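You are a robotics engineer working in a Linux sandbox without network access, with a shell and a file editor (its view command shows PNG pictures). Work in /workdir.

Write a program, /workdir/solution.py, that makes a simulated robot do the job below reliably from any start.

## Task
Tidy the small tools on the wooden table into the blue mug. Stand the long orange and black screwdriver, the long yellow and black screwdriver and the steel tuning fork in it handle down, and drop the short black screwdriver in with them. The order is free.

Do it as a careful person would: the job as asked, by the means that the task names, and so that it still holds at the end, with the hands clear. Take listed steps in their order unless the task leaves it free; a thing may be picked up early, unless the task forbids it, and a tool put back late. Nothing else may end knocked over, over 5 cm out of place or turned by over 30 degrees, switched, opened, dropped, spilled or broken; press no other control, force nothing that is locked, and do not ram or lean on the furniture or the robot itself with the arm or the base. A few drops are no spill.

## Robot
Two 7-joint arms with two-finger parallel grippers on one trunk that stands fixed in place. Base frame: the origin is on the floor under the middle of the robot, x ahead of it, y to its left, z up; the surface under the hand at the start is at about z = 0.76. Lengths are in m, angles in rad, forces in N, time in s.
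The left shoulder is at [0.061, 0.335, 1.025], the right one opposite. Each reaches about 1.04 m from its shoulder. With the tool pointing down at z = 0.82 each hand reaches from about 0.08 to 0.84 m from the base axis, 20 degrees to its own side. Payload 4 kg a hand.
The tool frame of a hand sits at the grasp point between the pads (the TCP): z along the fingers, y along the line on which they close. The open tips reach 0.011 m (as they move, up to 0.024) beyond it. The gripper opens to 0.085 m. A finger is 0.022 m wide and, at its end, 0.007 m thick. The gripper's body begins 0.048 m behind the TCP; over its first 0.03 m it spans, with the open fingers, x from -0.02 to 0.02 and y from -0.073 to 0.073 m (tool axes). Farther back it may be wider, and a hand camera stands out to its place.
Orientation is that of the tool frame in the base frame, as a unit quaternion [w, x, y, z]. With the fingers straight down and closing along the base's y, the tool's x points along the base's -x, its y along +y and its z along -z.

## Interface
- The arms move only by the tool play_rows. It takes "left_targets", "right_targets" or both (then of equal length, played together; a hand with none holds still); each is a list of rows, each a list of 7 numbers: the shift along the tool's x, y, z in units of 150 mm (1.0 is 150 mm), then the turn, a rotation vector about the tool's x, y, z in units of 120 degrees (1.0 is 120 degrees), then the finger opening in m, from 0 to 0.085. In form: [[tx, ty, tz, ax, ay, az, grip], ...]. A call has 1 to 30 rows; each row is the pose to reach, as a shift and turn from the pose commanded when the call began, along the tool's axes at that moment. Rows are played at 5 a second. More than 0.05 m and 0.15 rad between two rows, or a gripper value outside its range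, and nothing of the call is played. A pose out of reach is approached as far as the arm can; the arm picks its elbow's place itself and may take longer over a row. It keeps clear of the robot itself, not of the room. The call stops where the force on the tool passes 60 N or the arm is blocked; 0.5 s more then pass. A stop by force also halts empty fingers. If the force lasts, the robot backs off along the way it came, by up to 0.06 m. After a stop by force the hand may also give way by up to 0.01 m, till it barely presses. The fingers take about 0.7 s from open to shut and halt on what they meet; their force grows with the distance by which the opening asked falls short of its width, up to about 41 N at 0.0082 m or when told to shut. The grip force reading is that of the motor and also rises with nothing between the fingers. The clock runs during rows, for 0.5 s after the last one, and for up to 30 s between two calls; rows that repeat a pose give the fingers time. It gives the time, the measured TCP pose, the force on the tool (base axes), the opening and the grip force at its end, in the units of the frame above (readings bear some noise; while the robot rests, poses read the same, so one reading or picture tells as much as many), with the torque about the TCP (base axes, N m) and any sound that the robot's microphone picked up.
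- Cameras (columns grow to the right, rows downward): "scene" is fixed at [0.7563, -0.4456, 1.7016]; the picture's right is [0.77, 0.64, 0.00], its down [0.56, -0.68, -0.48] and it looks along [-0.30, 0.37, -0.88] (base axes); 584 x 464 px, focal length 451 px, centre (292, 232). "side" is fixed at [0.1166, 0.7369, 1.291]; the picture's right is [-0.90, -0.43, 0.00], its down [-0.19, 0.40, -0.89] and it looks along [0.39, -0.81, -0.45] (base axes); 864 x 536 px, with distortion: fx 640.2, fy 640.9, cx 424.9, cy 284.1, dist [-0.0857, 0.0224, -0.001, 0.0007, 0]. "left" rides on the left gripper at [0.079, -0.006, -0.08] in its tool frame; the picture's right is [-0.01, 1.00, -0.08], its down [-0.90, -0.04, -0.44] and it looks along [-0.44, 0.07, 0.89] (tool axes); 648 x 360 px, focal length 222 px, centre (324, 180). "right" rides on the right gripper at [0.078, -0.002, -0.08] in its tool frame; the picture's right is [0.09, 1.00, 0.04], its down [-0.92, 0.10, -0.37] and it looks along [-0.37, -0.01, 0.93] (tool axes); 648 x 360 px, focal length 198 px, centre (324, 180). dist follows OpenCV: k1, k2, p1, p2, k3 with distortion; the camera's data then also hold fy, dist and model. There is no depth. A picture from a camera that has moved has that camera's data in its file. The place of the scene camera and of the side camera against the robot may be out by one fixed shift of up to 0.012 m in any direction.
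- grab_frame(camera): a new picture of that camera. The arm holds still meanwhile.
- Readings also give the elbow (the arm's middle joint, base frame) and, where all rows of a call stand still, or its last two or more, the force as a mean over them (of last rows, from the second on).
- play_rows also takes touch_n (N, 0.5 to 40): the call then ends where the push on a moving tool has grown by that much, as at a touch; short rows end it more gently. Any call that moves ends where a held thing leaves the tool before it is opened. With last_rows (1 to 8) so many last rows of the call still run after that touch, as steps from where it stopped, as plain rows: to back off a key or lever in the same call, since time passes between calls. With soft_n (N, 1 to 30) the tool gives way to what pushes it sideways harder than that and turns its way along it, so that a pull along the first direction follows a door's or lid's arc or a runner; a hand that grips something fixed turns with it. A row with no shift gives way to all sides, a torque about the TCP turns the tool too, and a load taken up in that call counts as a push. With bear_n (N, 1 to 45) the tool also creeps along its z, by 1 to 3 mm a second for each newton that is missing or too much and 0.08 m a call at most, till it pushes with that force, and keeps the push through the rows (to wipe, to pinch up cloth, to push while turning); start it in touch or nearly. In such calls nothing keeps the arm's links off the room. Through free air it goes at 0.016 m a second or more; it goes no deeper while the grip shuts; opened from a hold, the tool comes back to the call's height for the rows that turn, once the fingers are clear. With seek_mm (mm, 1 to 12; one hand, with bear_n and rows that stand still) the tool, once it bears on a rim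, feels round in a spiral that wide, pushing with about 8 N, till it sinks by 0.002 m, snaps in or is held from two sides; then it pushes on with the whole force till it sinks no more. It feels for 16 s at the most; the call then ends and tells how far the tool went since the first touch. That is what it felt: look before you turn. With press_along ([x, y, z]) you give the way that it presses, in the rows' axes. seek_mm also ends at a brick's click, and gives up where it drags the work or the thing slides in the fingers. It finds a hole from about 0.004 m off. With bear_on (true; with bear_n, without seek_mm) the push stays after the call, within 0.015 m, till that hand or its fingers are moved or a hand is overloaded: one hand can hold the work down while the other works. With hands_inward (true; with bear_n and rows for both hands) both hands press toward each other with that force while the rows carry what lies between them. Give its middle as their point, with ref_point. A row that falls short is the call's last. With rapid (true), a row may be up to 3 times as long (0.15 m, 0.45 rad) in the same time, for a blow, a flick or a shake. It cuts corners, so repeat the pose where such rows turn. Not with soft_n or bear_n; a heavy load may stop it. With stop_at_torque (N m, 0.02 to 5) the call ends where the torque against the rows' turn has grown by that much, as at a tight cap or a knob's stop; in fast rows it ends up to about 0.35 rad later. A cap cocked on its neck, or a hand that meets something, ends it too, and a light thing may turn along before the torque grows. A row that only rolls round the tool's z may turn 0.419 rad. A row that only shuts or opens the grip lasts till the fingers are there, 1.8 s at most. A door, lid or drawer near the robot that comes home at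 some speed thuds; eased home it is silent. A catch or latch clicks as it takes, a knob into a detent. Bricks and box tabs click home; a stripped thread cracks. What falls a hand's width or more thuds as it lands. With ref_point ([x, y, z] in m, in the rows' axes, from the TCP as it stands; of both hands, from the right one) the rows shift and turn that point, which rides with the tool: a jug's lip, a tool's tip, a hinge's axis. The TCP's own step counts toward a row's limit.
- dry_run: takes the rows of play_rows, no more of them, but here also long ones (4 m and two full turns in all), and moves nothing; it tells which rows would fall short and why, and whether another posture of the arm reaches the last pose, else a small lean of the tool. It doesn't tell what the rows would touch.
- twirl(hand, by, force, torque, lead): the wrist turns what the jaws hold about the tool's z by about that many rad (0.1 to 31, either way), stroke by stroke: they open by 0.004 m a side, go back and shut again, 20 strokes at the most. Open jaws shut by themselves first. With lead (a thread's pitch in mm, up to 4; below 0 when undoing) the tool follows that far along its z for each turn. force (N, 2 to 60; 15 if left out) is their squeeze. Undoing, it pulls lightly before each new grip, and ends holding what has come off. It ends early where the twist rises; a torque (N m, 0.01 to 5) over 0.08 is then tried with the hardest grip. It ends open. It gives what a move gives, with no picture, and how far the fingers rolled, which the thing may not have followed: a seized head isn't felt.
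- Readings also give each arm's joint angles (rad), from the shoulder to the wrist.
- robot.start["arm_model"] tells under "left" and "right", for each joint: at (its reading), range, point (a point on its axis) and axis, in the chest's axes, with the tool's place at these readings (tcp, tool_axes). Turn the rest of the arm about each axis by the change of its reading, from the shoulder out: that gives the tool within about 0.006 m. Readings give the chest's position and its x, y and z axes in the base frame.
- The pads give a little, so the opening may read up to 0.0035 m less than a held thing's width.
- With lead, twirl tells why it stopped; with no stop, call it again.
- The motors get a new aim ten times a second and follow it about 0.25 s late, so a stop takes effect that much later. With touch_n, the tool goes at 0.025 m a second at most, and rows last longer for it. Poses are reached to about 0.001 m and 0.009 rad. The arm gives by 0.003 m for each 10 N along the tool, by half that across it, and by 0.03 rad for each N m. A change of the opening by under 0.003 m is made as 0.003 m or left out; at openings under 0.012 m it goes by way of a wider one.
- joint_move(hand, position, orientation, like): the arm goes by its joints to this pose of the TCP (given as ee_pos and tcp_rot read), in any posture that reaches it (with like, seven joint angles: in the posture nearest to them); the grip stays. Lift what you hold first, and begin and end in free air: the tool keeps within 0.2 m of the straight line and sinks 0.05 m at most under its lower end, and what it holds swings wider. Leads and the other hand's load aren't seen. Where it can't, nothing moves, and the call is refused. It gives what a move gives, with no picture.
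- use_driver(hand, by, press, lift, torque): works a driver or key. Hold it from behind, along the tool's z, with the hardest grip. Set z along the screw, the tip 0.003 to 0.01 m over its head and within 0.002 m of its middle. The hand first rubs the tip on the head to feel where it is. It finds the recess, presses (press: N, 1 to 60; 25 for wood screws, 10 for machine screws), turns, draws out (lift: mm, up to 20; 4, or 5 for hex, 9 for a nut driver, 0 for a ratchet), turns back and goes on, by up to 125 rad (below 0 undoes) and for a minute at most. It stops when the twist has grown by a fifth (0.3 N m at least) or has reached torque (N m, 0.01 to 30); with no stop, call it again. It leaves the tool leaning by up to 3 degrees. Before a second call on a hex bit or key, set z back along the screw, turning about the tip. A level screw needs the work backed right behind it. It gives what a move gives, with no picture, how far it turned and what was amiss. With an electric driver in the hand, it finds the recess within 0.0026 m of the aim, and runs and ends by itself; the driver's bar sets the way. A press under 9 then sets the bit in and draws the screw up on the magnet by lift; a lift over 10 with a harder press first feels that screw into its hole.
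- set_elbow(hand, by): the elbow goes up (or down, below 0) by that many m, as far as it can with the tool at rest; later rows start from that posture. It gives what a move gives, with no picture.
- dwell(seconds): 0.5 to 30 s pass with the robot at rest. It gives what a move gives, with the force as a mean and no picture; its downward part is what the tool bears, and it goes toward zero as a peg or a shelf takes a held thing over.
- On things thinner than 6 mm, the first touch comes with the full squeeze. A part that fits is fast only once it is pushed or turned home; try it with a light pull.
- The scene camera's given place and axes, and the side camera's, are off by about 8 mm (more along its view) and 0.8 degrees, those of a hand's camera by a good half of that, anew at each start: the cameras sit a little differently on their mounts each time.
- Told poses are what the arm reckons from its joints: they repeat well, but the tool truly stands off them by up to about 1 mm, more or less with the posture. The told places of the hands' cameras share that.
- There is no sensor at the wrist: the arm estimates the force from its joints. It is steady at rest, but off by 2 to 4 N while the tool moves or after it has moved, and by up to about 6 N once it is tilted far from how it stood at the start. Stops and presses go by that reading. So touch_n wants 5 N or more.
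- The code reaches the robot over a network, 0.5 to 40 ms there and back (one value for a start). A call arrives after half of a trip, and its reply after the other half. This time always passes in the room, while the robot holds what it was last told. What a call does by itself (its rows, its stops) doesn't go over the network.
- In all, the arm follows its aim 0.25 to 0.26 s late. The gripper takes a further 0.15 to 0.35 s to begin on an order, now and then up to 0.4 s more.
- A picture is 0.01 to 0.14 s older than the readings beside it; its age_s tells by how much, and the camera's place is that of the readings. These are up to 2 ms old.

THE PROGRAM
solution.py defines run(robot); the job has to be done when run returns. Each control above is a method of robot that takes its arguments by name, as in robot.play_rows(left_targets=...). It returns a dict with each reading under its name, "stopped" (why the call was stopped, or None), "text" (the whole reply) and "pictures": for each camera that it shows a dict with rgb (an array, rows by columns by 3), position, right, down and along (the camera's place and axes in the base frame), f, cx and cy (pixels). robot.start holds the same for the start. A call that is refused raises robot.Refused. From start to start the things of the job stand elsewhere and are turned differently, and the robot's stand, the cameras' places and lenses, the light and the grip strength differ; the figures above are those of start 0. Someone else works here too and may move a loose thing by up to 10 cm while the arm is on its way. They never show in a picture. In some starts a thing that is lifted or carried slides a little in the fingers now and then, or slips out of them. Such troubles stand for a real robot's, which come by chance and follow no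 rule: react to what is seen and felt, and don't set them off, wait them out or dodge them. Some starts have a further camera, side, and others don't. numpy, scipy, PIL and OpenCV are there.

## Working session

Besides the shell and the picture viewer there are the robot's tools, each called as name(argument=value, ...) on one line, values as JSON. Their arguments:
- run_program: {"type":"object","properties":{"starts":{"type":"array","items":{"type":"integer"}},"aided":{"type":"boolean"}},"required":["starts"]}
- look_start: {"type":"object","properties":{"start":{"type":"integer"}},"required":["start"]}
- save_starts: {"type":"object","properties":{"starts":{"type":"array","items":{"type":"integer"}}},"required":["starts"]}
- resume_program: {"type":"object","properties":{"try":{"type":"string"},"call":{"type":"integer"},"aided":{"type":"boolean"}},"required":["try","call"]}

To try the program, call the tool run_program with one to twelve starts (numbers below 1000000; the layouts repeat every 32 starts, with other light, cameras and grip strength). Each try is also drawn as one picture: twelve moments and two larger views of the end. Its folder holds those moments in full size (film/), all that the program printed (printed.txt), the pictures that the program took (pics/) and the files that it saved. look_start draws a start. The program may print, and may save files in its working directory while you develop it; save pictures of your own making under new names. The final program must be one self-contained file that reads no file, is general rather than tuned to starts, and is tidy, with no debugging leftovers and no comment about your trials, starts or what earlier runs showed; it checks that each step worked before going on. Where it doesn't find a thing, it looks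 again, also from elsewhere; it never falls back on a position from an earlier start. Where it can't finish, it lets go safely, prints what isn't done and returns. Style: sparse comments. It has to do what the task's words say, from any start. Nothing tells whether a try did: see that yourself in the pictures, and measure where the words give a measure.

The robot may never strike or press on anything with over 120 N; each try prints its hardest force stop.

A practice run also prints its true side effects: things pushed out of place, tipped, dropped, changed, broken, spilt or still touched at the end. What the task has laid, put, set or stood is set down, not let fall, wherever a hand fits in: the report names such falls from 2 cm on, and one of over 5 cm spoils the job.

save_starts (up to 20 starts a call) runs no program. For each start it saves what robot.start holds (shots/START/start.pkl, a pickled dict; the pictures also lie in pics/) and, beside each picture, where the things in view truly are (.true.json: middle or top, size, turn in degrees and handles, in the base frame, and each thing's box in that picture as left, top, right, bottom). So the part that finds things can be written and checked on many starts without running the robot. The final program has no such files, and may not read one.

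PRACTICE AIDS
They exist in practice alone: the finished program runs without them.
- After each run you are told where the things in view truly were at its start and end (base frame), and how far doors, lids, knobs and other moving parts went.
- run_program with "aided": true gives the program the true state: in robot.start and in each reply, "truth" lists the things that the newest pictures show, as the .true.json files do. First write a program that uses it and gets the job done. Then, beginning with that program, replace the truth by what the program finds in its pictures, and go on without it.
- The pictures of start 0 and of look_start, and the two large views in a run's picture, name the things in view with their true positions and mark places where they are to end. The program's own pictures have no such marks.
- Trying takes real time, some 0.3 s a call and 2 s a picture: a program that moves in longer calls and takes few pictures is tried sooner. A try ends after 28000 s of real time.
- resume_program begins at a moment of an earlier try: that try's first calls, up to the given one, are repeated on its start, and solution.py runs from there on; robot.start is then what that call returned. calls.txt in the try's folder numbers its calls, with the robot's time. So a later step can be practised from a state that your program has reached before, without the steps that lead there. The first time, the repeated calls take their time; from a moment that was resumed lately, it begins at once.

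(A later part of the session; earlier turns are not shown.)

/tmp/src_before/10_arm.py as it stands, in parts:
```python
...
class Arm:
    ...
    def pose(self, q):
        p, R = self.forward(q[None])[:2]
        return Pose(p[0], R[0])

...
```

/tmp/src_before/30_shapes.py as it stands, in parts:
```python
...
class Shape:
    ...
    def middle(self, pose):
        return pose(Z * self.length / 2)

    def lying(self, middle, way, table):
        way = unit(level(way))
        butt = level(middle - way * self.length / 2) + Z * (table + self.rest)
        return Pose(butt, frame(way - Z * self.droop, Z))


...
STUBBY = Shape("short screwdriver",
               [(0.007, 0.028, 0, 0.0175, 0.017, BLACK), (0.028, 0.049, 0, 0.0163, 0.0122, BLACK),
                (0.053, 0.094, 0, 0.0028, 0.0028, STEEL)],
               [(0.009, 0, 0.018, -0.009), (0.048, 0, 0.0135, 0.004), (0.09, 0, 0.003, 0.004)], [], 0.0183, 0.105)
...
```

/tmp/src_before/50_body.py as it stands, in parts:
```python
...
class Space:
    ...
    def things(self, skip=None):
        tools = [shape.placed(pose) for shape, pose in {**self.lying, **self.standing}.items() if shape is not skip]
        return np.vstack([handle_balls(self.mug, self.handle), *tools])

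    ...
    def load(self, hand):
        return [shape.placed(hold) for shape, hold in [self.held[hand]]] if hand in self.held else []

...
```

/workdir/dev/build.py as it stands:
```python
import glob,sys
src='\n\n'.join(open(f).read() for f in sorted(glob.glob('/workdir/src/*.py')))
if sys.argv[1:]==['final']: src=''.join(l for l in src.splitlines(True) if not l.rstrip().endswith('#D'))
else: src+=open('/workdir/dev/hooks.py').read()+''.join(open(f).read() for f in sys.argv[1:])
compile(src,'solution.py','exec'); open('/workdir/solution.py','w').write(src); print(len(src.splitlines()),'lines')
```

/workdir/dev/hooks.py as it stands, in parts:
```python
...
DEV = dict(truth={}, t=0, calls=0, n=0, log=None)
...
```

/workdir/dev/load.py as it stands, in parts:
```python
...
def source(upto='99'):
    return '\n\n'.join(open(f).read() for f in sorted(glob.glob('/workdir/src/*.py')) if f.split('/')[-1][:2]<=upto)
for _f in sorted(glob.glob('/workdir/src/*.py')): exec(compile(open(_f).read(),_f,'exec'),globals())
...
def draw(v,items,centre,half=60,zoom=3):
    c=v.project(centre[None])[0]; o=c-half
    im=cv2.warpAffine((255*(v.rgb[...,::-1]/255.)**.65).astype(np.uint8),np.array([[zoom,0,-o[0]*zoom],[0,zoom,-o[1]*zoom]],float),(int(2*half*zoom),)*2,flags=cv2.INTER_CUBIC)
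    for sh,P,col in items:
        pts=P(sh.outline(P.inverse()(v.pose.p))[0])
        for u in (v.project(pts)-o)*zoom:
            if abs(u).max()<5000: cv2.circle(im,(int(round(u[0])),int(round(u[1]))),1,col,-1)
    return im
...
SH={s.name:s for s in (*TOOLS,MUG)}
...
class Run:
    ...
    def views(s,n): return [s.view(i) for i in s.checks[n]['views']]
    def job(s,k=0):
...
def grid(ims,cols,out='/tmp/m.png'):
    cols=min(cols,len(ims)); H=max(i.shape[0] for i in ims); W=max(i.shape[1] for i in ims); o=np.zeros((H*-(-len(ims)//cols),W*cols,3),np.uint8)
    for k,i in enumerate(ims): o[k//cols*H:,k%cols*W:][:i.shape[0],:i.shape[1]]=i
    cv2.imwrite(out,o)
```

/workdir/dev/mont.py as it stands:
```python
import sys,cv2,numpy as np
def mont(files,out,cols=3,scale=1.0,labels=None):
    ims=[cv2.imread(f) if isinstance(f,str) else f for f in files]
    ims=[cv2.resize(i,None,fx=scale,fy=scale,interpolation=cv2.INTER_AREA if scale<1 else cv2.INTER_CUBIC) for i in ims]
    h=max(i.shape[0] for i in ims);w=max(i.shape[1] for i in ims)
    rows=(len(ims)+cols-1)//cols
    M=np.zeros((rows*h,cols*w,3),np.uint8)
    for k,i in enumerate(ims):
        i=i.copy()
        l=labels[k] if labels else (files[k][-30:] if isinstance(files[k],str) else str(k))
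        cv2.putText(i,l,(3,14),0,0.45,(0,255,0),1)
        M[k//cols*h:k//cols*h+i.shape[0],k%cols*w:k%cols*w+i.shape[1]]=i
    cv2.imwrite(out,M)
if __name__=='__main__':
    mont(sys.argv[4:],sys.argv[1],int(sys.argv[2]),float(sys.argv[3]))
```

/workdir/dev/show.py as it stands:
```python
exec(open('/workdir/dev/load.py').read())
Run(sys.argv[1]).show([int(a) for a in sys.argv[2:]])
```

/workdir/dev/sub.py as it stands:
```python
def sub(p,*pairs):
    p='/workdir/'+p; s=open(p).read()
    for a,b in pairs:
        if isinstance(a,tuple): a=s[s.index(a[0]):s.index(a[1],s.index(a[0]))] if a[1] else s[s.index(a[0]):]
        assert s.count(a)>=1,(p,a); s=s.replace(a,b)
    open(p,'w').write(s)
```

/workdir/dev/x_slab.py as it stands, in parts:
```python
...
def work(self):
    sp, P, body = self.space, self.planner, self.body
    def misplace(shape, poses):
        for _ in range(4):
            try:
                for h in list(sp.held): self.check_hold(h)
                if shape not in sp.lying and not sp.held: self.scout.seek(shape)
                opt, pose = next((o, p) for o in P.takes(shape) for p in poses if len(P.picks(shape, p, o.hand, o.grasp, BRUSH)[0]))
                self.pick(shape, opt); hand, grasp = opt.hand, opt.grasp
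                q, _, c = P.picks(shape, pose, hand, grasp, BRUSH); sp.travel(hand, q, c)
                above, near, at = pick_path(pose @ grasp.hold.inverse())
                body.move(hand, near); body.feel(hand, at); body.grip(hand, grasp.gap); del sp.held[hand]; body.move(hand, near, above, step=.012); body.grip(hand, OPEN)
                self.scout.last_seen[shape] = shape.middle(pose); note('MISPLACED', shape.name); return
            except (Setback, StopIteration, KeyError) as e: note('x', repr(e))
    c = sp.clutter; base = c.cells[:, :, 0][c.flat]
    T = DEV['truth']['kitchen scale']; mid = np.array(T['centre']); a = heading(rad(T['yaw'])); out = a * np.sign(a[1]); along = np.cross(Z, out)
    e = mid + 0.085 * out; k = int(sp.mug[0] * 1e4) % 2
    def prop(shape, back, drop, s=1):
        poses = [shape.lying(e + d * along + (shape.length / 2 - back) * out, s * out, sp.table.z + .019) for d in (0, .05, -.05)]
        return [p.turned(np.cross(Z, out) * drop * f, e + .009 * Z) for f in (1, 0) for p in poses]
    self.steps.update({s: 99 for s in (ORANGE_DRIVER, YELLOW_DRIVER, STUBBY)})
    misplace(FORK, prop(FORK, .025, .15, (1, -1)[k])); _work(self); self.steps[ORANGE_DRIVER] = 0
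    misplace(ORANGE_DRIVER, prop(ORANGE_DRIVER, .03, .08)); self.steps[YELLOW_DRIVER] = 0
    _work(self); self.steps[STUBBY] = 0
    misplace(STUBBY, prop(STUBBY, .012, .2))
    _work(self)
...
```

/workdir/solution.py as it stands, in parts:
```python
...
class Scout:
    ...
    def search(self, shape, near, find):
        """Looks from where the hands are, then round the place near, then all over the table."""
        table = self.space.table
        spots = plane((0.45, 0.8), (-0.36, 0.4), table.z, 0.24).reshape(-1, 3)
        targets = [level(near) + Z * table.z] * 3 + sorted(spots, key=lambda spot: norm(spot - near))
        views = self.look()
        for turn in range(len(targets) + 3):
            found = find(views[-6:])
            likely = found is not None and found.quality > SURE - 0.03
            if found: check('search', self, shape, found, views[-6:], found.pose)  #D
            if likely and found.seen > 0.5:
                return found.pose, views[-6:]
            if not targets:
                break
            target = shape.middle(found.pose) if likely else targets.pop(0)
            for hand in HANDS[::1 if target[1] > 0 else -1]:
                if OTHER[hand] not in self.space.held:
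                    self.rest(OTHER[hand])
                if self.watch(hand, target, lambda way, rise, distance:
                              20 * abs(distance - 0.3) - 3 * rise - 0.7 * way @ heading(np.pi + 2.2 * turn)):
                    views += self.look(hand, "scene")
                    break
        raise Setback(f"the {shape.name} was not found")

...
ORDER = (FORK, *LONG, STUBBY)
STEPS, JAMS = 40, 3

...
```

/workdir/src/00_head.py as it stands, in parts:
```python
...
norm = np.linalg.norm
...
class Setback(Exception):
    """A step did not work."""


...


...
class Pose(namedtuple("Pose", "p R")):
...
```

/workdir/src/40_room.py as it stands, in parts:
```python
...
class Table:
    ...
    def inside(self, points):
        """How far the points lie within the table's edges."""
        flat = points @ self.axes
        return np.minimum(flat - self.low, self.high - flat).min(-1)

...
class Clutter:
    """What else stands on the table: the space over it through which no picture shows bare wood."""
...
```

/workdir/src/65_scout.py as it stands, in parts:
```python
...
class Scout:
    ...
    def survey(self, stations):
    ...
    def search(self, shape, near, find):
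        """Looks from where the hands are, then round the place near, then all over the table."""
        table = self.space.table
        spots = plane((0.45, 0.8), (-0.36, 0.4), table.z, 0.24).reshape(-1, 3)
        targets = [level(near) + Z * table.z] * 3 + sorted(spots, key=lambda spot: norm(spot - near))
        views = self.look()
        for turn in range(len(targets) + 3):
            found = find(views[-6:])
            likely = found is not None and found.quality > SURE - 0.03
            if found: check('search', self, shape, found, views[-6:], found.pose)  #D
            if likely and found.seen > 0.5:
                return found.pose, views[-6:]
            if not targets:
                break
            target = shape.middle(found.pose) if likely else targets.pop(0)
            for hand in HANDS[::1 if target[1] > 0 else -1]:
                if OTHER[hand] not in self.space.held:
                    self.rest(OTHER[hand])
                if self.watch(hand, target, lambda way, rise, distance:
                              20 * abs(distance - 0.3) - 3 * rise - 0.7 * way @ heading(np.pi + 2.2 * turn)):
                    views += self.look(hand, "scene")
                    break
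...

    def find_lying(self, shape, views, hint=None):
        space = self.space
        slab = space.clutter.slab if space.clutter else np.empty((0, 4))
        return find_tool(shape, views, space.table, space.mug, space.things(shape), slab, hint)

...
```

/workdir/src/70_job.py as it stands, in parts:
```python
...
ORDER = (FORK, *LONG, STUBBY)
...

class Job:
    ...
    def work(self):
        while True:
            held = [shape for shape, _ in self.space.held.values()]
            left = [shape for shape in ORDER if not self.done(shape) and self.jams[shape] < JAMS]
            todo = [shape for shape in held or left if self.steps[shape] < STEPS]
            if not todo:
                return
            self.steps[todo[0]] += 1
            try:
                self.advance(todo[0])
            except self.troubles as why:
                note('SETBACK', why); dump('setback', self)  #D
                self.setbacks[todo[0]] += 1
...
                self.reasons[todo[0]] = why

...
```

```bash
cd /workdir; diff /tmp/src_before/40_room.py src/40_room.py; cat > /tmp/e.py <<'EOF'
exec(open('/workdir/dev/sub.py').read())
sub('src/00_head.py',('''    """A step did not work."""
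''','''    """A step did not work."""


class Lost(Setback):
    """A search of the whole table did not find a thing."""
'''))
sub('src/65_scout.py',('''raise Setback(f"the {shape.name} was not found")''','''raise Lost(f"the {shape.name} was not found")'''))
sub('src/70_job.py',('STEPS, JAMS = 40, 3','STEPS, JAMS, SEARCHES = 40, 3, 4'),
('''                self.setbacks[todo[0]] += 1
''','''                self.setbacks[todo[0]] += 1
                self.steps[todo[0]] += STEPS // SEARCHES * isinstance(why, Lost)
'''))
EOF
grep -q "class Lost" src/00_head.py || python3 /tmp/e.py
python3 - <<'EOF'
import json,glob
hs=[]
for f in sorted(glob.glob('/workdir/shots/*/pics/*scene*.true.json'))[:12]:
    d=json.load(open(f))
    L=d if isinstance(d,list) else d.get('things',d)
    for t in (L if isinstance(L,list) else L.values()):
        if isinstance(t,dict) and 'scale' in str(t.get('name','')) and 'size' in t: print(t['name'],t['size'])
EOF
cat > dev/t_slab.py <<'EOF'
exec(open('/workdir/dev/load.py').read())
r=Run(sys.argv[1]); j=r.job(0); sp=j.space
sp.clutter=Clutter(r.survey(),sp.table,sp.mug,sp.things()); ims=[]
for n in map(int,sys.argv[2:]):
    c=r.checks[n]; s=SH[c['shape']]; st=[x for x in r.states if x['calls']<=int(c['views'][-1].split('_')[0])][-1]
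    sp.lying={SH[k]:Pose(*v) for k,v in st['lying'].items()}; V=r.views(n); t=time.time()
    f=j.scout.find_lying(s,V,np.array([.48,-.09,.8])); print(n,f.quality,f.seen,f.pose.p-Z*sp.table.z,f.pose.z,round(time.time()-t,1))
    for v in V[-2:]:
        h=.13*v.f[0]/norm(v.pose.p-f.pose.p); ims.append(cv2.resize(draw(v,[(s,f.pose,(0,255,0))],s.middle(f.pose),h,110/h),(220,220)))
grid(ims,6)
EOF
python3 dev/t_slab.py 041_start202 20 21 22 23 24 47; for s in 207 208; do echo == $s; grep -E "MISPLACED|search|SETBACK|PICK|LAY|PUT|^\S+ \S+ x " runs/041_start$s/log.txt | cut -c1-110; done
```

```text
3a4
> SLAB_HEIGHT = 0.019
78c79,80
<     solid = np.vstack([taken, slab])
---
>     # The slab is as black as the short screwdriver, and could be taken for it.
>     alike = slab if shape is STUBBY else slab[:0]
90a93,95
>     if shape is not STUBBY:
>         dark = thin[..., BLACK] > 0.5
>         around[dark] = np.maximum(around[dark], 0.7 * (ball_gaps(grid[dark], slab) < 0.01))
93c98
<     odds *= ball_gaps(seeds, solid) > 0.002
---
>     odds *= ball_gaps(seeds, np.vstack([taken, alike])) > 0.002
115c120
<         return (ball_gaps(centres, taken) > 0.002).mean() > 0.8 and ball_gaps(centres[2], slab) > 0.002
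---
>         return (ball_gaps(centres, taken) > 0.002).mean() > 0.8 and ball_gaps(centres[2], alike) > 0.002
118,120c123,127
<         found = fit_lying(shape, views, guess, screen(mug, others))
<         if found.quality < 0.7 and (shape in LONG or ball_gaps(shape.placed(guess)[:, :3], solid).min() < 0.035):
<             return fit_propped(shape, views, found, screen(mug, others))
---
>         centres, hidden = shape.placed(guess)[:, :3], screen(mug, others)
>         heights = [0, SLAB_HEIGHT] if (ball_gaps(centres, slab) < 0.01).mean() > 0.3 else [0]
>         found = best_of(fit_lying(shape, views, guess.shifted(Z * height), hidden) for height in heights)
>         if found.quality < 0.7 and (shape in LONG or ball_gaps(centres, np.vstack([taken, slab])).min() < 0.035):
>             return fit_propped(shape, views, found, hidden)
134c141
<     STEP, HEIGHT, SLAB = 0.01, 0.17, 0.02
---
>     STEP, HEIGHT = 0.01, 0.17
175c182
<         solid[self.flat, :round(self.SLAB / self.STEP)] = True
---
>         solid[self.flat, :round(SLAB_HEIGHT / self.STEP)] = True
kitchen scale [0.17, 0.22, 0.018]
kitchen scale [0.17, 0.22, 0.018]
kitchen scale [0.17, 0.22, 0.018]
kitchen scale [0.17, 0.22, 0.018]
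kitchen scale [0.17, 0.22, 0.018]
kitchen scale [0.17, 0.22, 0.018]
kitchen scale [0.17, 0.22, 0.018]
kitchen scale [0.17, 0.22, 0.018]
kitchen scale [0.17, 0.22, 0.018]
kitchen scale [0.17, 0.22, 0.018]
kitchen scale [0.17, 0.22, 0.018]
kitchen scale [0.17, 0.22, 0.018]
  candidates orange screwdriver [(0.35, 1.0, 0.1, True, 0.0), (0.66, 1.4, 0.08, True, 0.0), (0.81, 1.4, 0.06, True, -0.11), (0.34, 0.9, 0.05, True, 0.0), (0.31, 0.9, 0.05, True, 0.0), (0.33, 0.6, 0.04, True, 0.0)]
20 0.811153709599521 1.3829768 [ 0.47  -0.2    0.037] [ 0.079  0.983 -0.165] 8.5
  candidates orange screwdriver [(0.79, 2.2, 0.14, True, -0.1), (0.38, 1.6, 0.13, True, -0.0), (0.32, 1.6, 0.1, True, 0.0), (0.37, 1.6, 0.06, True, 0.0)]
21 0.7921000936345789 2.2082129 [ 0.471 -0.2    0.037] [ 0.075  0.986 -0.15 ] 8.2
  candidates orange screwdriver [(0.35, 1.9, 0.17, True, 0.0), (0.7, 2.0, 0.15, True, -0.09), (0.38, 1.9, 0.15, True, 0.0)]
22 0.7035027079306698 2.0351005 [ 0.471 -0.2    0.037] [ 0.069  0.987 -0.148] 7.4
  candidates orange screwdriver [(0.36, 2.0, 0.13, True, -0.0), (0.73, 2.4, 0.13, True, -0.1), (0.34, 2.1, 0.13, True, 0.0), (0.34, 2.1, 0.08, True, 0.0), (0.36, 2.0, 0.05, True, -0.0), (0.73, 2.4, 0.05, True, -0.1)]
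23 0.7302368203118514 2.4160852 [ 0.471 -0.2    0.038] [ 0.069  0.986 -0.153] 15.7
  candidates orange screwdriver [(0.7, 2.3, 0.21, True, -0.1), (0.36, 2.1, 0.19, True, 0.0), (0.34, 2.2, 0.11, True, 0.0)]
24 0.7027999980736799 2.3493001 [ 0.471 -0.2    0.038] [ 0.07   0.986 -0.154] 9.7
  candidates orange screwdriver [(0.69, 2.3, 0.21, True, -0.1), (0.35, 2.1, 0.2, True, 0.0), (0.33, 2.0, 0.1, True, -0.0)]
47 0.6900222060888427 2.3460975 [ 0.471 -0.2    0.037] [ 0.071  0.986 -0.151] 9.3
== 207
[16 14s] PICK tuning fork left 0.77 [-1.  0.  0.]
[42 90s] MISPLACED tuning fork
[45 90s] #4 search tuning q 0.68 seen 1.47 d [0 0 0] [0 0 0] ERR [  0.1  -0.1 -10. ]
[45 90s] PICK tuning fork right 0.77 [-1.  0.  0.]
[53 111s] SETBACK the tuning fork is not where it was
[56 111s] #6 search tuning q 0.87 seen 1.36 d [0 0 0] [0 0 0] ERR [-0.3  0.3 -0.2]
[56 111s] PICK tuning fork right 2.5 [-1.  0.  0.]
[70 130s] PUT tuning fork
[93 172s] PICK orange screwdriver left 0.0 [-1.  0.  0.]
[107 203s] x Setback('the orange screwdriver is not where it was')
[110 203s] #18 search orange q 0.75 seen 1.05 d [0 0 0] [0 0 0] H [ 1  0 48]
[110 203s] PICK orange screwdriver left 0.0 [-1.  0.  0.]
[123 228s] x Setback('stopped in row 3 (left hand): the held thing left the tool; the commanded pose is now th
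[123 228s] x Setback('the orange screwdriver slipped out of the fingers')
[126 228s] #22 search orange q 0.68 seen 0.70 d [0 0 0] [0 0 0] H [ 0  0 49]
[126 228s] PICK orange screwdriver left 0.0 [-1.  0.  0.]
[147 263s] MISPLACED orange screwdriver
[150 263s] #26 search orange q 0.60 seen 1.36 d [0 0 0] [0 0 0] H [15  1 42]
[150 263s] PICK orange screwdriver left 0.85 [-0.9848  0.     -0.1736]
[163 289s] SETBACK stopped in row 3 (left hand): the held thing left the tool; the commanded pose is now the m
[163 289s] SETBACK the orange screwdriver slipped out of the fingers
[166 289s] #30 search orange q 0.72 seen 0.83 d [0 0 0] [0 0 0] H [ 1  1 49]
[166 289s] PICK orange screwdriver left 0.84 [-0.9848  0.     -0.1736]
[179 309s] PUT orange screwdriver
[204 353s] PICK yellow screwdriver right 1.09 [-0.9397  0.     -0.342 ]
[224 394s] PUT yellow screwdriver
[248 438s] PICK short screwdriver left 0.0 [-1.  0.  0.]
[265 469s] x Setback('stopped in row 6 (left hand): the held thing left the tool; the commanded pose is now th
[265 469s] x Setback('the short screwdriver slipped out of the fingers')
[268 469s] #58 search short  q 0.90 seen 1.24 d [0 0 0] [0 0 0] H [ 0 -1 20]
[268 469s] PICK short screwdriver left 0.0 [-1.  0.  0.]
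[290 507s] MISPLACED short screwdriver
[293 507s] #62 search short  q 0.79 seen 1.50 d [0 0 0] [0 0 0] H [ 0  0 22]
[293 507s] PICK short screwdriver right 1.08 [-0.9945  0.      0.1045]
[310 536s] PUT short screwdriver
== 208
[16 12s] PICK tuning fork left 0.77 [-1.  0.  0.]
[44 95s] MISPLACED tuning fork
[47 95s] #4 search tuning q 0.55 seen 1.40 d [0 0 0] [0 0 0] ERR [  9.9   5.1 -10.8]
[54 108s] #5 search tuning q 0.86 seen 2.27 d [0 0 0] [0 0 0] ERR [0.  0.8 0.6]
[54 108s] PICK tuning fork left 1.71 [-1.  0.  0.]
[72 137s] PUT tuning fork
[96 185s] PICK orange screwdriver right 0.0 [-1.  0.  0.]
[123 237s] MISPLACED orange screwdriver
[126 237s] #18 search orange q 0.38 seen 1.01 d [0 0 0] [0 0 0] H [15 -1 37]
[131 254s] #19 search orange q 0.34 seen 1.69 d [0 0 0] [0 0 0] H [15 -1 41]
[136 268s] #20 search orange q 0.36 seen 2.59 d [0 0 0] [0 0 0] H [15 -2 48]
[141 283s] #21 search orange q 0.37 seen 2.22 d [0 0 0] [0 0 0] H [15 -3 48]
[146 297s] #22 search orange q 0.30 seen 2.45 d [0 0 0] [0 0 0] H [16 -1 51]
[154 316s] #23 search orange q 0.34 seen 1.61 d [0 0 0] [0 0 0] H [15  6 48]
[161 327s] #24 search orange q 0.31 seen 1.62 d [0 0 0] [0 0 0] H [16 12 53]
[164 333s] #25 search orange q 0.33 seen 1.45 d [0 0 0] [0 0 0] H [16 -2 50]
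[171 347s] #26 search orange q 0.32 seen 1.60 d [0 0 0] [0 0 0] H [15 -2 50]
[179 362s] #27 search orange q 0.34 seen 1.17 d [0 0 0] [0 0 0] H [15 -2 48]
[186 373s] #28 search orange q 0.41 seen 0.68 d [0 0 0] [0 0 0] H [14 -3 27]
[190 385s] #29 search orange q 0.41 seen 0.68 d [0 0 0] [0 0 0] H [14 -3 28]
[190 385s] SETBACK the orange screwdriver was not found
[193 385s] #30 search orange q 0.33 seen 0.40 d [0 0 0] [0 0 0] H [16  9 49]
[201 406s] #31 search orange q 0.33 seen 1.06 d [0 0 0] [0 0 0] H [16 14 48]
[206 422s] #32 search orange q 0.31 seen 1.96 d [0 0 0] [0 0 0] H [16  1 47]
[211 435s] #33 search orange q 0.35 seen 2.23 d [0 0 0] [0 0 0] H [15 -3 49]
[216 449s] #34 search orange q 0.31 seen 2.33 d [0 0 0] [0 0 0] H [16 -4 51]
[224 468s] #35 search orange q 0.33 seen 1.61 d [0 0 0] [0 0 0] H [16  6 48]
[231 480s] #36 search orange q 0.31 seen 1.63 d [0 0 0] [0 0 0] H [16 12 54]
[234 486s] #37 search orange q 0.81 seen 1.16 d [0 0 0] [0 0 0] H [ 0 -1 48]
[234 486s] PICK orange screwdriver left 0.86 [-0.9848  0.     -0.1736]
[250 514s] PUT orange screwdriver
[275 560s] PICK yellow screwdriver left 1.12 [-0.9848  0.     -0.1736]
[295 603s] PUT yellow screwdriver
[322 647s] PICK short screwdriver right 0.0 [-1.  0.  0.]
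[350 710s] MISPLACED short screwdriver
[353 710s] #65 search short  q 0.72 seen 1.34 d [0 0 0] [0 0 0] H [13  0 27]
[353 710s] PICK short screwdriver left 2.0 [-1.  0.  0.]
[369 741s] LAY short screwdriver [ 0.4198 -0.0601  0.7633]
[376 768s] SETBACK the short screwdriver had to be laid down again
[376 768s] PICK short screwdriver left 0.85 [-0.9613  0.      0.2756]
[390 793s] PUT short screwdriver
```

```bash
cd /workdir; sed -i 's/^SLAB_HEIGHT = 0.019/SLAB_HEIGHT = 0.018/' src/40_room.py; grep -n "Lost\|SEARCHES" src/*.py
python3 - <<'EOF'
s=open('/workdir/dev/x_slab.py').read()
if 'def atop' not in s:
    s=s.replace('''    self.steps.update(''','''    def atop(shape):
        return [shape.lying(mid + d * out, s * along, sp.table.z + .018) for d in (.03, 0) for s in (1, -1)] + [shape.lying(mid + .02 * out, s * out, sp.table.z + .018) for s in (1, -1)]
    if DEV['truth']['mug']['centre'][1] < 0.0 or True and abs(sp.mug[0] - 0.6945) > .004:
        prop_ = prop
        prop = lambda shape, *a: prop_(shape, *a) if shape is STUBBY else atop(shape)
    self.steps.update(''').replace('''def prop(shape''','''def prop0(shape''').replace('''        prop_ = prop
''','').replace('prop_(','prop0(').replace('''    if DEV['truth']['mug']['centre'][1] < 0.0 or True and abs''','''    prop = prop0
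    if abs''')
    open('/workdir/dev/x_slab.py','w').write(s)
EOF
tail -22 dev/x_slab.py; timeout 560 python3 dev/t_find.py 024 025 2>&1 | tail -20; python3 dev/build.py dev/x_slab.py
```

```text
src/00_head.py:26:class Lost(Setback):
src/65_scout.py:128:        raise Lost(f"the {shape.name} was not found")
src/70_job.py:4:STEPS, JAMS, SEARCHES = 40, 3, 4
src/70_job.py:306:                self.steps[todo[0]] += STEPS // SEARCHES * isinstance(why, Lost)
                above, near, at = pick_path(pose @ grasp.hold.inverse())
                body.move(hand, near); body.feel(hand, at); body.grip(hand, grasp.gap); del sp.held[hand]; body.move(hand, near, above, step=.012); body.grip(hand, OPEN)
                self.scout.last_seen[shape] = shape.middle(pose); note('MISPLACED', shape.name); return
            except (Setback, StopIteration, KeyError) as e: note('x', repr(e))
    c = sp.clutter; base = c.cells[:, :, 0][c.flat]
    T = DEV['truth']['kitchen scale']; mid = np.array(T['centre']); a = heading(rad(T['yaw'])); out = a * np.sign(a[1]); along = np.cross(Z, out)
    e = mid + 0.085 * out; k = int(sp.mug[0] * 1e4) % 2
    def prop0(shape, back, drop, s=1):
        poses = [shape.lying(e + d * along + (shape.length / 2 - back) * out, s * out, sp.table.z + .019) for d in (0, .05, -.05)]
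        return [p.turned(np.cross(Z, out) * drop * f, e + .009 * Z) for f in (1, 0) for p in poses]
    def atop(shape):
        return [shape.lying(mid + d * out, s * along, sp.table.z + .018) for d in (.03, 0) for s in (1, -1)] + [shape.lying(mid + .02 * out, s * out, sp.table.z + .018) for s in (1, -1)]
    prop = prop0
    if abs(sp.mug[0] - 0.6945) > .004:
        prop = lambda shape, *a: prop0(shape, *a) if shape is STUBBY else atop(shape)
    self.steps.update({s: 99 for s in (ORANGE_DRIVER, YELLOW_DRIVER, STUBBY)})
    misplace(FORK, prop(FORK, .025, .15, (1, -1)[k])); _work(self); self.steps[ORANGE_DRIVER] = 0
    misplace(ORANGE_DRIVER, prop(ORANGE_DRIVER, .03, .08)); self.steps[YELLOW_DRIVER] = 0
    _work(self); self.steps[STUBBY] = 0
    misplace(STUBBY, prop(STUBBY, .012, .2))
    _work(self)
Job.work = work
024_start10 slab 339
024_start12 slab 334
024_start17 slab 332 ok
024_start18 slab 335 ok
024_start32 slab 306 BAD#4 tunin 0.79->0.53 0.488 BAD#5 tunin 0.71->0.51 0.49
024_start33 slab 327 ok ok ok
024_start34 slab 321 ok ok ok
024_start35 slab 322 ok ok ok
024_start38 slab 328
024_start41 slab 332 ok
024_start45 slab 328 ok
024_start8 slab 348
025_start40 slab 337 ok ok ok ok ok ok ok
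025_start49 slab 332 ok ok ok ok ok ok
025_start65 slab 337 ok ok ok
025_start77 slab 328 ok ok ok
1993 lines
```

```bash
cd /workdir; grep -E "#[1-8] |SETBACK|PICK" runs/024_start32/log.txt | head -20; cat > /tmp/t.py <<'EOF'
src=open('/workdir/dev/load.py').read()
import sys
if sys.argv[1]=='old': src=src.replace('/workdir/src/','/tmp/src_before/')
exec(src)
r=Run('024_start32'); j=r.job(0); sp=j.space; V=r.survey(); sp.clutter=Clutter(V,sp.table,sp.mug,sp.things())
for n in (4,5):
    c=r.checks[n]; s=SH[c['shape']]; st=[x for x in r.states if x['calls']<=int(c['views'][-1].split('_')[0])][-1]
    sp.lying={SH[k]:Pose(*v) for k,v in st['lying'].items()}; sp.mug=c['mug']; P=Pose(*c['found'][0]); print(P.p,P.z,sp.table.inside(s.middle(P)),c['found'][1:])
    f=j.scout.find_lying(s,r.views(n),P.p+[-.1,.05,0]); print(f.quality,f.pose.p)
EOF
python3 /tmp/t.py old; python3 /tmp/t.py new; python3 dev/show.py 024_start32 4 5
```

```text
[16 14s] PICK tuning fork right 2.01 [-1.  0.  0.]
[23 58s] #1 lying tuning q 0.82 seen 1.04 d [ 0  0 -2] [0 0 0] ERR [-0.5  2.2 -1.6]
[25 60s] #2 lying tuning q 0.85 seen 1.00 d [1 0 0] [0 0 0] ERR [-0.4  1.8 -1.2]
[29 64s] #3 lying tuning q 0.78 seen 1.00 d [ 0  0 -1] [0 0 0] ERR [-0.2  2.6 -1.6]
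[31 67s] SETBACK stopped in row 3 (right hand): the held thing left the tool; the commanded pose is now the measured one
[31 67s] SETBACK the tuning fork slipped out of the fingers
[34 67s] #4 search tuning q 0.79 seen 0.49 d [0 0 0] [0 0 0] ERR [-0.5  0.5 -0.9]
[40 82s] #5 search tuning q 0.71 seen 1.21 d [0 0 0] [0 0 0] ERR [ 1.5 -0.7 -0.8]
[40 82s] PICK tuning fork right 2.02 [-1.  0.  0.]
[45 90s] #6 lying tuning q 0.77 seen 1.06 d [ 0  2 -1] [1 0 0] ERR [ 0.   0.  -0.9]
[47 93s] #7 lying tuning q 0.79 seen 1.00 d [ 0  1 -1] [0 0 0] ERR [-0.4  0.8 -0.7]
[51 97s] #8 lying tuning q 0.75 seen 1.00 d [ 0  0 -1] [0 0 0] ERR [-0.2  1.5 -0.8]
[80 144s] PICK orange screwdriver right 1.61 [-0.9848 -0.1736  0.    ]
[123 206s] PICK yellow screwdriver right 1.41 [-0.9848  0.1736  0.    ]
[172 272s] PICK short screwdriver right 1.39 [-0.9728  0.2068  0.1045]
[ 0.326 -0.024  0.762] [ 0.188 -0.982  0.002] 0.00941003344519975 (0.7946336993249203, 0.49407205)
  candidates tuning fork [(0.45, 0.3, 0.17, True, 0.0), (0.47, 0.3, 0.16, True, 0.0), (0.45, 0.3, 0.16, True, 0.0), (0.43, 0.2, 0.15, False, -0.0), (0.44, 0.3, 0.14, True, 0.0), (0.39, 0.3, 0.13, True, 0.0)]
0.4732126740060153 [0.506 0.46  0.761]
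[ 0.33  -0.024  0.762] [ 0.155 -0.988  0.001] 0.011515844366240813 (0.7120997609742827, 1.2054793)
  candidates tuning fork [(0.71, 1.2, 0.4, True, 0.0), (0.71, 1.2, 0.29, True, 0.0), (0.56, 1.0, 0.2, True, -0.0), (0.42, 0.4, 0.16, True, 0.0), (0.49, 0.3, 0.15, False, 0.0), (0.47, 0.4, 0.15, True, 0.0)]
0.7101777213164281 [ 0.33  -0.024  0.762]
[ 0.326 -0.024  0.762] [ 0.188 -0.982  0.002] 0.00941003344519975 (0.7946336993249203, 0.49407205)
  candidates tuning fork [(0.53, 0.3, 0.53, True, -0.0), (0.5, 0.3, 0.51, True, -0.0), (0.52, 0.3, 0.49, True, 0.0), (0.5, 0.3, 0.46, True, -0.0), (0.44, 0.4, 0.45, True, -0.0), (0.3, 0.3, 0.45, True, -0.0)]
0.5320473411209788 [ 0.667 -0.38   0.762]
[ 0.33  -0.024  0.762] [ 0.155 -0.988  0.001] 0.011515844366240813 (0.7120997609742827, 1.2054793)
  candidates tuning fork [(0.45, 0.8, 0.55, True, 0.0), (0.51, 0.8, 0.54, True, -0.0), (0.45, 0.9, 0.51, True, 0.0), (0.52, 0.8, 0.5, True, -0.0), (0.48, 0.8, 0.49, True, -0.0), (0.41, 1.0, 0.48, True, 0.0)]
0.521284655308123 [ 0.641 -0.376  0.779]
```

run_program(starts=[202,207,208], aided=true)

```text
start 202: the program ran to its end; ended at 653 s after 330 calls; force stops 0; side effects: none; picture: runs/042_start202/film.png
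truly, at the start (base frame, m): cross screwdriver middle [0.398, 0.163, 0.768], turned 7.0 degrees; mug middle [0.704, 0.05, 0.8], turned 56.0 degrees; flat screwdriver middle [0.806, -0.079, 0.768], turned 88.0 degrees; tuning fork middle [0.284, -0.078, 0.756], turned -37.0 degrees; stubby screwdriver middle [0.306, 0.023, 0.769], turned 159.0 degrees; kitchen scale middle [0.468, -0.257, 0.762], turned -94.0 degrees; kitchen scale tare button middle [0.379, -0.306, 0.772], slid to -0.0 (shut 0.0, open 0.002); trumpet middle [0.505, 0.589, 0.811], turned -89.0 degrees
truly, at the end (base frame, m): cross screwdriver middle [0.695, 0.056, 0.861], turned 174.0 degrees; mug middle [0.704, 0.053, 0.8], turned 53.0 degrees; flat screwdriver middle [0.709, 0.019, 0.866], turned -9.0 degrees; tuning fork middle [0.721, 0.041, 0.821], turned -27.0 degrees; stubby screwdriver middle [0.67, 0.042, 0.816], turned 130.0 degrees; kitchen scale tare button middle [0.379, -0.306, 0.772], slid to -0.0 (shut 0.0, open 0.002); trumpet middle [0.505, 0.589, 0.811], turned -89.0 degrees; kitchen scale middle [0.468, -0.257, 0.762], turned -94.0 degrees
truly, parts that move: kitchen scale tare button slides from 0 (shut) to 2 (open) mm: -0 at the start, -0 to -0 on the way, -0 at the end; trumpet third valve slides from 0 (shut) to 15 (open) mm: -0 at the start, -0 to -0 on the way, -0 at the end; trumpet second valve slides from 0 (shut) to 15 (open) mm: -0 at the start, -0 to -0 on the way, -0 at the end

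start 207: the program ran to its end; ended at 692 s after 294 calls; force stops 0; side effects: none; picture: runs/042_start207/film.png
truly, at the start (base frame, m): cross screwdriver middle [0.59, 0.194, 0.773], turned 122.0 degrees; mug middle [0.702, -0.054, 0.805], turned -54.0 degrees; flat screwdriver middle [0.732, -0.219, 0.773], turned 178.0 degrees; tuning fork middle [0.4, 0.112, 0.76], turned 180.0 degrees; stubby screwdriver middle [0.462, -0.022, 0.774], turned -67.0 degrees; kitchen scale middle [0.489, -0.323, 0.766], turned -90.0 degrees; kitchen scale tare button middle [0.403, -0.378, 0.776], slid to -0.0 (shut 0.0, open 0.002); trumpet middle [0.399, 0.539, 0.815], turned -107.0 degrees
truly, at the end (base frame, m): cross screwdriver middle [0.695, -0.019, 0.866], turned 162.0 degrees; mug middle [0.702, -0.051, 0.805], turned -56.0 degrees; flat screwdriver middle [0.705, -0.055, 0.871], turned -10.0 degrees; tuning fork middle [0.488, -0.2, 0.771], turned 89.0 degrees; stubby screwdriver middle [0.668, -0.034, 0.815], turned 169.0 degrees; trumpet middle [0.399, 0.539, 0.815], turned -107.0 degrees; kitchen scale tare button middle [0.403, -0.378, 0.776], slid to -0.0 (shut 0.0, open 0.002); trumpet third valve middle [0.451, 0.519, 0.781], slid to -0.0 (shut 0.0, open 0.015); kitchen scale middle [0.489, -0.323, 0.766], turned -90.0 degrees; trumpet second valve middle [0.458, 0.542, 0.78], slid to -0.0 (shut 0.0, open 0.015)
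truly, parts that move: kitchen scale tare button slides from 0 (shut) to 2 (open) mm: -0 at the start, -0 to -0 on the way, -0 at the end; trumpet third valve slides from 0 (shut) to 15 (open) mm: -0 at the start, -0 to -0 on the way, -0 at the end; trumpet second valve slides from 0 (shut) to 15 (open) mm: -0 at the start, -0 to -0 on the way, -0 at the end; trumpet first valve slides from 0 (shut) to 15 (open) mm: -0 at the start, -0 to -0 on the way, -0 at the end; trumpet case lid turns from 0 (shut) to 92 (open) degrees: -0 at the start, -0 to -0 on the way, -0 at the end
Not done: the tuning fork is not down in the mug (no hand can get at the tuning fork).

start 208: the program ran to its end; ended at 581 s after 277 calls; force stops 0; side effects: none; picture: runs/042_start208/film.png
truly, at the start (base frame, m): cross screwdriver middle [0.717, -0.263, 0.765], turned -12.0 degrees; mug middle [0.656, 0.075, 0.797], turned 66.0 degrees; flat screwdriver middle [0.484, 0.266, 0.765], turned 2.0 degrees; tuning fork middle [0.479, 0.084, 0.753], turned 56.0 degrees; stubby screwdriver middle [0.294, 0.064, 0.766], turned -78.0 degrees; kitchen scale tare button middle [0.367, -0.326, 0.769], slid to -0.0 (shut 0.0, open 0.002); kitchen scale middle [0.442, -0.256, 0.759], turned -80.0 degrees
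truly, at the end (base frame, m): cross screwdriver middle [0.642, 0.08, 0.859], turned -135.0 degrees; mug middle [0.648, 0.082, 0.797], turned 70.0 degrees; flat screwdriver middle [0.658, 0.05, 0.863], turned 4.0 degrees; tuning fork middle [0.436, -0.227, 0.771], turned -171.0 degrees; stubby screwdriver middle [0.616, 0.063, 0.815], turned 169.0 degrees; trumpet middle [0.427, 0.582, 0.808], turned -123.0 degrees; kitchen scale tare button middle [0.367, -0.326, 0.769], slid to -0.0 (shut 0.0, open 0.002); kitchen scale middle [0.442, -0.256, 0.759], turned -80.0 degrees
truly, parts that move: kitchen scale tare button slides from 0 (shut) to 2 (open) mm: -0 at the start, -0 to -0 on the way, -0 at the end; trumpet third valve slides from 0 (shut) to 15 (open) mm: -0 at the start, -0 to -0 on the way, -0 at the end; trumpet second valve slides from 0 (shut) to 15 (open) mm: -0 at the start, -0 to -0 on the way, -0 at the end; trumpet case lid turns from 0 (shut) to 92 (open) degrees: -0 at the start, -0 to -0 on the way, -0 at the end
Not done: the tuning fork is not down in the mug (no hand can get at the tuning fork).
```

```bash
cd /workdir; for s in 202 207 208; do echo == $s; grep -E "MISPLACED|search|SETBACK|PICK|LAY|PUT|candidates tun|^\S+ \S+ x " runs/042_start$s/log.txt | cut -d' ' -f3- | uniq -c | cut -c1-230; done; sed -n '/def fingertip/,/^class/p' src/10_arm.py
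```

```text
== 202
      1   candidates tuning fork [(0.68, 2.4, 0.47, True, -0.0), (0.44, 2.4, 0.25, True, -0.0), (0.68, 2.4, 0.24, True, 0.0), (0.46, 1.0, 0.23, False, 0.0), (0.44, 0.7, 0.2, True, -0.0), (0.4, 1.0, 0.18, True, -0.0)]
      1 PICK tuning fork left 0.77 [-1.  0.  0.]
      1 x Setback('the tuning fork is not where it was')
      1   candidates tuning fork [(0.68, 1.4, 1.25, True, 0.0), (0.53, 0.5, 0.82, True, -0.0), (0.37, 0.5, 0.75, True, -0.0), (0.5, 0.5, 0.73, True, -0.0), (0.35, 0.5, 0.7, True, -0.0), (0.31, 0.4, 0.67, True, 0.0)]
      1 #3 search tuning q 0.68 seen 1.36 d [0 0 0] [0 0 0] ERR [-0.1  0.8 -0.5]
      1 PICK tuning fork left 0.77 [-1.  0.  0.]
      1 MISPLACED tuning fork
      1   candidates tuning fork [(0.51, 1.0, 1.08, True, -0.0), (0.52, 0.9, 0.93, True, 0.0), (0.53, 0.9, 0.92, True, -0.0), (0.33, 1.0, 0.92, True, -0.0), (0.33, 1.1, 0.91, True, 0.0), (0.32, 1.0, 0.91, True, 0.0)]
      1 #7 search tuning q 0.53 seen 0.91 d [0 0 0] [0 0 0] ERR [  96.1 -103.8    5.4]
      1   candidates tuning fork [(0.56, 1.4, 1.08, True, -0.0), (0.53, 1.4, 0.93, True, -0.0), (0.38, 1.8, 0.92, True, 0.0), (0.32, 1.6, 0.92, True, 0.0), (0.32, 1.5, 0.92, True, -0.0), (0.31, 1.8, 0.91, True, 0.0)]
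      1 #8 search tuning q 0.56 seen 1.43 d [0 0 0] [0 0 0] ERR [  87.3 -122.7    5.5]
      1   candidates tuning fork [(0.53, 1.7, 1.09, True, -0.0), (0.33, 1.7, 0.92, True, -0.0), (0.32, 1.7, 0.92, True, 0.0), (0.4, 1.8, 0.92, True, -0.0), (0.32, 1.6, 0.92, True, 0.0), (0.86, 2.0, 0.92, True, -0.2)]
      1 #9 search tuning q 0.86 seen 1.95 d [0 0 0] [0 0 0] ERR [0.7 2.2 1.1]
      1 PICK tuning fork left 1.74 [-1.  0.  0.]
      1 PUT tuning fork
      1 PICK orange screwdriver left 0.0 [-1.  0.  0.]
      1 MISPLACED orange screwdriver
      1 #22 search orange q 0.79 seen 1.39 d [0 0 0] [0 0 0] H [ 1 -1 47]
      1 PICK orange screwdriver left 0.79 [-0.9848  0.     -0.1736]
      1 PUT orange screwdriver
      1 PICK yellow screwdriver right 1.29 [-0.9511  0.309   0.    ]
      1 PUT yellow screwdriver
      1 PICK short screwdriver left 0.0 [-1.  0.  0.]
      1 MISPLACED short screwdriver
      1 #50 search short  q 0.71 seen 1.38 d [0 0 0] [0 0 0] H [12 -1 25]
      1 PICK short screwdriver left 2.0 [-1.  0.  0.]
      1 LAY short screwdriver [ 0.4599 -0.0202  0.7649]
      1 SETBACK the short screwdriver had to be laid down again
      1 PICK short screwdriver left 0.95 [-0.9613  0.      0.2756]
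      1 PUT short screwdriver
== 207
      1   candidates tuning fork [(0.84, 3.4, 0.73, True, -0.0), (0.84, 3.4, 0.33, True, -0.0), (0.53, 3.4, 0.32, True, 0.0), (0.84, 3.4, 0.26, True, -0.0)]
      1 PICK tuning fork left 0.77 [-1.  0.  0.]
      1 MISPLACED tuning fork
      1   candidates tuning fork [(0.55, 1.1, 1.13, True, 0.0), (0.5, 1.0, 1.01, True, -0.0), (0.43, 1.5, 0.97, True, -0.0), (0.49, 1.0, 0.97, True, 0.0), (0.5, 1.2, 0.92, True, -0.0), (0.49, 1.5, 0.92, True, 0.0)]
      1 #4 search tuning q 0.55 seen 1.07 d [0 0 0] [0 0 0] ERR [  95.4 -121.9    6. ]
      1   candidates tuning fork [(0.56, 1.6, 1.14, True, 0.0), (0.5, 1.5, 1.04, True, -0.0), (0.48, 1.5, 0.99, True, -0.0), (0.44, 2.3, 0.94, True, 0.0), (0.56, 1.6, 0.94, True, -0.0), (0.45, 2.4, 0.94, True, 0.0)]
      1 #5 search tuning q 0.56 seen 1.63 d [0 0 0] [0 0 0] ERR [  95.8 -122.     5.9]
      1   candidates tuning fork [(0.57, 1.7, 1.06, True, -0.0), (0.63, 1.1, 0.99, True, 0.0), (0.49, 1.7, 0.95, True, -0.0), (0.39, 1.9, 0.95, True, -0.0), (0.4, 2.0, 0.93, True, 0.0), (0.36, 1.9, 0.92, True, 0.0)]
      1 #6 search tuning q 0.63 seen 1.07 d [0 0 0] [0 0 0] ERR [  90.8 -163.1    6.4]
      1 PICK tuning fork right 4.31 [-0.9848  0.     -0.1736]
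      1 SETBACK the tuning fork is not where it was
      1   candidates tuning fork [(0.54, 1.0, 1.22, True, 0.0), (0.5, 0.8, 1.2, True, -0.0), (0.55, 1.0, 1.2, True, 0.0), (0.51, 0.9, 1.17, True, 0.0), (0.5, 0.8, 1.05, True, -0.0), (0.53, 0.9, 1.05, True, 0.0)]
      1 #8 search tuning q 0.55 seen 1.04 d [0 0 0] [0 0 0] ERR [  52.1 -216.5    6.6]
      1   candidates tuning fork [(0.49, 1.7, 1.21, True, 0.0), (0.5, 1.4, 1.19, True, -0.0), (0.49, 1.8, 1.18, True, -0.0), (0.47, 1.4, 1.16, True, 0.0), (0.51, 1.6, 1.1, True, -0.0), (0.48, 1.4, 1.08, True, -0.0)]
      1 #9 search tuning q 0.51 seen 1.62 d [0 0 0] [0 0 0] ERR [ 118.7 -117.9  -11.5]
      1   candidates tuning fork [(0.48, 2.1, 1.23, True, -0.0), (0.5, 2.2, 1.22, True, -0.0), (0.51, 2.0, 1.21, True, -0.0), (0.48, 2.2, 1.2, True, 0.0), (0.51, 2.3, 1.11, True, 0.0), (0.47, 2.0, 1.09, True, -0.0)]
      1 #10 search tuning q 0.51 seen 1.96 d [0 0 0] [0 0 0] ERR [  53.6 -208.5  -11.8]
      1   candidates tuning fork [(0.48, 2.2, 1.2, True, 0.0), (0.49, 2.1, 1.18, True, -0.0), (0.5, 1.6, 1.18, True, 0.0), (0.45, 1.6, 1.14, True, 0.0), (0.51, 2.3, 1.14, True, -0.0), (0.46, 1.9, 1.05, True, 0.0)]
      1 #11 search tuning q 0.51 seen 2.29 d [0 0 0] [0 0 0] ERR [ 119.7 -117.8  -11.6]
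      1   candidates tuning fork [(0.48, 1.7, 1.21, True, -0.0), (0.48, 2.3, 1.21, True, 0.0), (0.48, 1.6, 1.18, True, 0.0), (0.5, 2.3, 1.17, True, -0.0), (0.52, 2.4, 1.15, True, -0.0), (0.46, 2.5, 1.08, True, 0.0)]
      1 #12 search tuning q 0.52 seen 2.41 d [0 0 0] [0 0 0] ERR [ 119.6 -117.7  -11.5]
      1   candidates tuning fork [(0.47, 1.7, 1.21, True, -0.0), (0.47, 1.7, 1.2, True, -0.0), (0.49, 2.3, 1.17, True, 0.0), (0.48, 2.3, 1.13, True, -0.0), (0.5, 2.5, 1.13, True, -0.0), (0.46, 2.1, 1.08, True, -0.0)]
      1 #13 search tuning q 0.50 seen 2.46 d [0 0 0] [0 0 0] ERR [ 114.8 -118.8  -11.6]
      1   candidates tuning fork [(0.47, 1.3, 1.2, True, 0.0), (0.49, 1.9, 1.18, True, -0.0), (0.47, 1.4, 1.18, True, -0.0), (0.5, 1.2, 1.17, True, 0.0), (0.49, 2.0, 1.17, True, 0.0), (0.51, 2.1, 1.12, True, 0.0)]
      1 #14 search tuning q 0.51 seen 2.11 d [0 0 0] [0 0 0] ERR [ 116.3 -119.1  -11.5]
      1   candidates tuning fork [(0.51, 1.7, 1.21, True, 0.0), (0.5, 1.6, 1.18, True, 0.0), (0.57, 0.6, 1.16, True, -0.0), (0.5, 0.7, 1.15, True, 0.0), (0.5, 1.8, 1.15, True, -0.0), (0.5, 0.9, 1.13, True, 0.0)]
      1 #15 search tuning q 0.57 seen 0.59 d [0 0 0] [0 0 0] ERR [ -24.9 -208.5  -11.5]
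     37 SETBACK no hand can get at the tuning fork
      1 PICK orange screwdriver left 0.0 [-1.  0.  0.]
      1 MISPLACED orange screwdriver
      1 #19 search orange q 0.37 seen 1.52 d [0 0 0] [0 0 0] H [ 3 -2 47]
      1 #20 search orange q 0.76 seen 2.06 d [0 0 0] [0 0 0] H [-1  0 49]
      1 PICK orange screwdriver left 0.83 [-0.9848  0.     -0.1736]
      1 PUT orange screwdriver
      1 PICK yellow screwdriver right 1.08 [-0.9397  0.     -0.342 ]
      1 PUT yellow screwdriver
      1 PICK short screwdriver left 0.0 [-1.  0.  0.]
      1 MISPLACED short screwdriver
      1 #44 search short  q 0.88 seen 1.50 d [0 0 0] [0 0 0] H [ 0  1 22]
      1 PICK short screwdriver right 1.02 [-0.9613  0.      0.2756]
      1 PUT short screwdriver
== 208
      1   candidates tuning fork [(0.72, 3.4, 0.72, True, -0.0), (0.48, 3.4, 0.35, True, 0.0), (0.72, 3.4, 0.35, True, -0.0)]
      1 PICK tuning fork left 0.77 [-1.  0.  0.]
      1 MISPLACED tuning fork
      1   candidates tuning fork [(0.58, 0.9, 1.19, True, -0.0), (0.47, 1.4, 1.19, True, -0.0), (0.57, 1.0, 1.19, True, 0.0), (0.47, 1.4, 1.17, True, 0.0), (0.47, 1.2, 1.17, True, -0.0), (0.45, 1.2, 1.16, True, -0.0)]
      1 #4 search tuning q 0.58 seen 0.92 d [0 0 0] [0 0 0] ERR [116.8 -27.9 -17.6]
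     39 SETBACK no hand can get at the tuning fork
      1 PICK orange screwdriver right 0.0 [-1.  0.  0.]
      1 MISPLACED orange screwdriver
      1 #8 search orange q 0.71 seen 1.15 d [0 0 0] [0 0 0] H [ 7 -1 50]
      1 PICK orange screwdriver right 0.94 [-1.  0.  0.]
      1 LAY orange screwdriver [ 0.4601 -0.06    0.7621]
      1 SETBACK the orange screwdriver had to be laid down again
      1 PICK orange screwdriver left 0.71 [-0.9848  0.     -0.1736]
      1 PUT orange screwdriver
      1 PICK yellow screwdriver left 1.12 [-0.9848  0.     -0.1736]
      1 PUT yellow screwdriver
      1 PICK short screwdriver right 0.0 [-1.  0.  0.]
      1 MISPLACED short screwdriver
      1 #35 search short  q 0.85 seen 1.34 d [0 0 0] [0 0 0] H [-3  0 21]
      1 PICK short screwdriver left 1.23 [-0.9945  0.      0.1045]
      1 PUT short screwdriver
def fingertip(gap):
    """How far the fingertips reach beyond the TCP at this opening."""
    return np.sqrt(0.057 ** 2 - (gap / 2 - 0.0055) ** 2) - 0.033


def hand_balls(gap):
    """The hand as balls (x, y, z, radius) in the tool frame; the first PAD_BALLS are the pads."""
    tip, half = fingertip(gap), gap / 2
    pad = [(x, half + 0.0035, tip - 0.004, 0.004) for x in (-0.007, 0, 0.007)]
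    pad += [(x, half + r - 0.001, tip - back, r) for x in (-0.005, 0.005)
            for back, r in ((0.011, 0.006), (0.02, 0.007), (0.03, 0.008))]
    knuckle = 0.05 + 0.15 * gap
    links = [(x, y, z, r) for x in (-0.007, 0.007) for y, z, r in (
        (half + 0.014, tip - 0.045, 0.011), (half + 0.02, tip - 0.058, 0.013),
        ((half + 0.024 + knuckle) / 2, tip / 2 - 0.065, 0.014), (knuckle, -0.073, 0.014),
        (half / 2 + 0.01, tip / 2 - 0.064, 0.015), (0.034, -0.088, 0.018))]
    both = [(x, s * y, z, r) for part in (pad, links) for s in (1, -1) for x, y, z, r in part]
    body = [(0, 0, -0.1, 0.038), (0, 0, -0.135, 0.042), (0, 0, -0.175, 0.048), (0, 0, -0.22, 0.048),
            (0, 0, -0.265, 0.052), (0, 0, -0.31, 0.062), (0.05, 0, -0.12, 0.016), (0.08, 0, -0.099, 0.026)]
    body += [(-0.036, y, z, 0.024) for y in (-0.012, 0.012) for z in (-0.095, -0.12)]
    body += [(x, y, -0.088, 0.02) for x in (-0.016, 0.016) for y in (-0.012, 0.012)]
    body += [(0.064, y, -0.158, 0.023) for y in (-0.029, 0, 0.029)]
    return np.array(both + body)


PAD_BALLS = 18


def turns(axis, angles):
    cross = np.cross(np.eye(3), axis)
    a = np.asarray(angles, float)[..., None, None]
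    return np.eye(3) + np.sin(a) * cross + (1 - np.cos(a)) * (cross @ cross)


def joint_step(J, miss):
    step = J @ np.linalg.solve(J.transpose(0, 2, 1) @ J + 1e-4 * np.eye(J.shape[2]), miss[..., None])
    return np.clip(step[..., 0], -0.2, 0.2)


class Arm:
```

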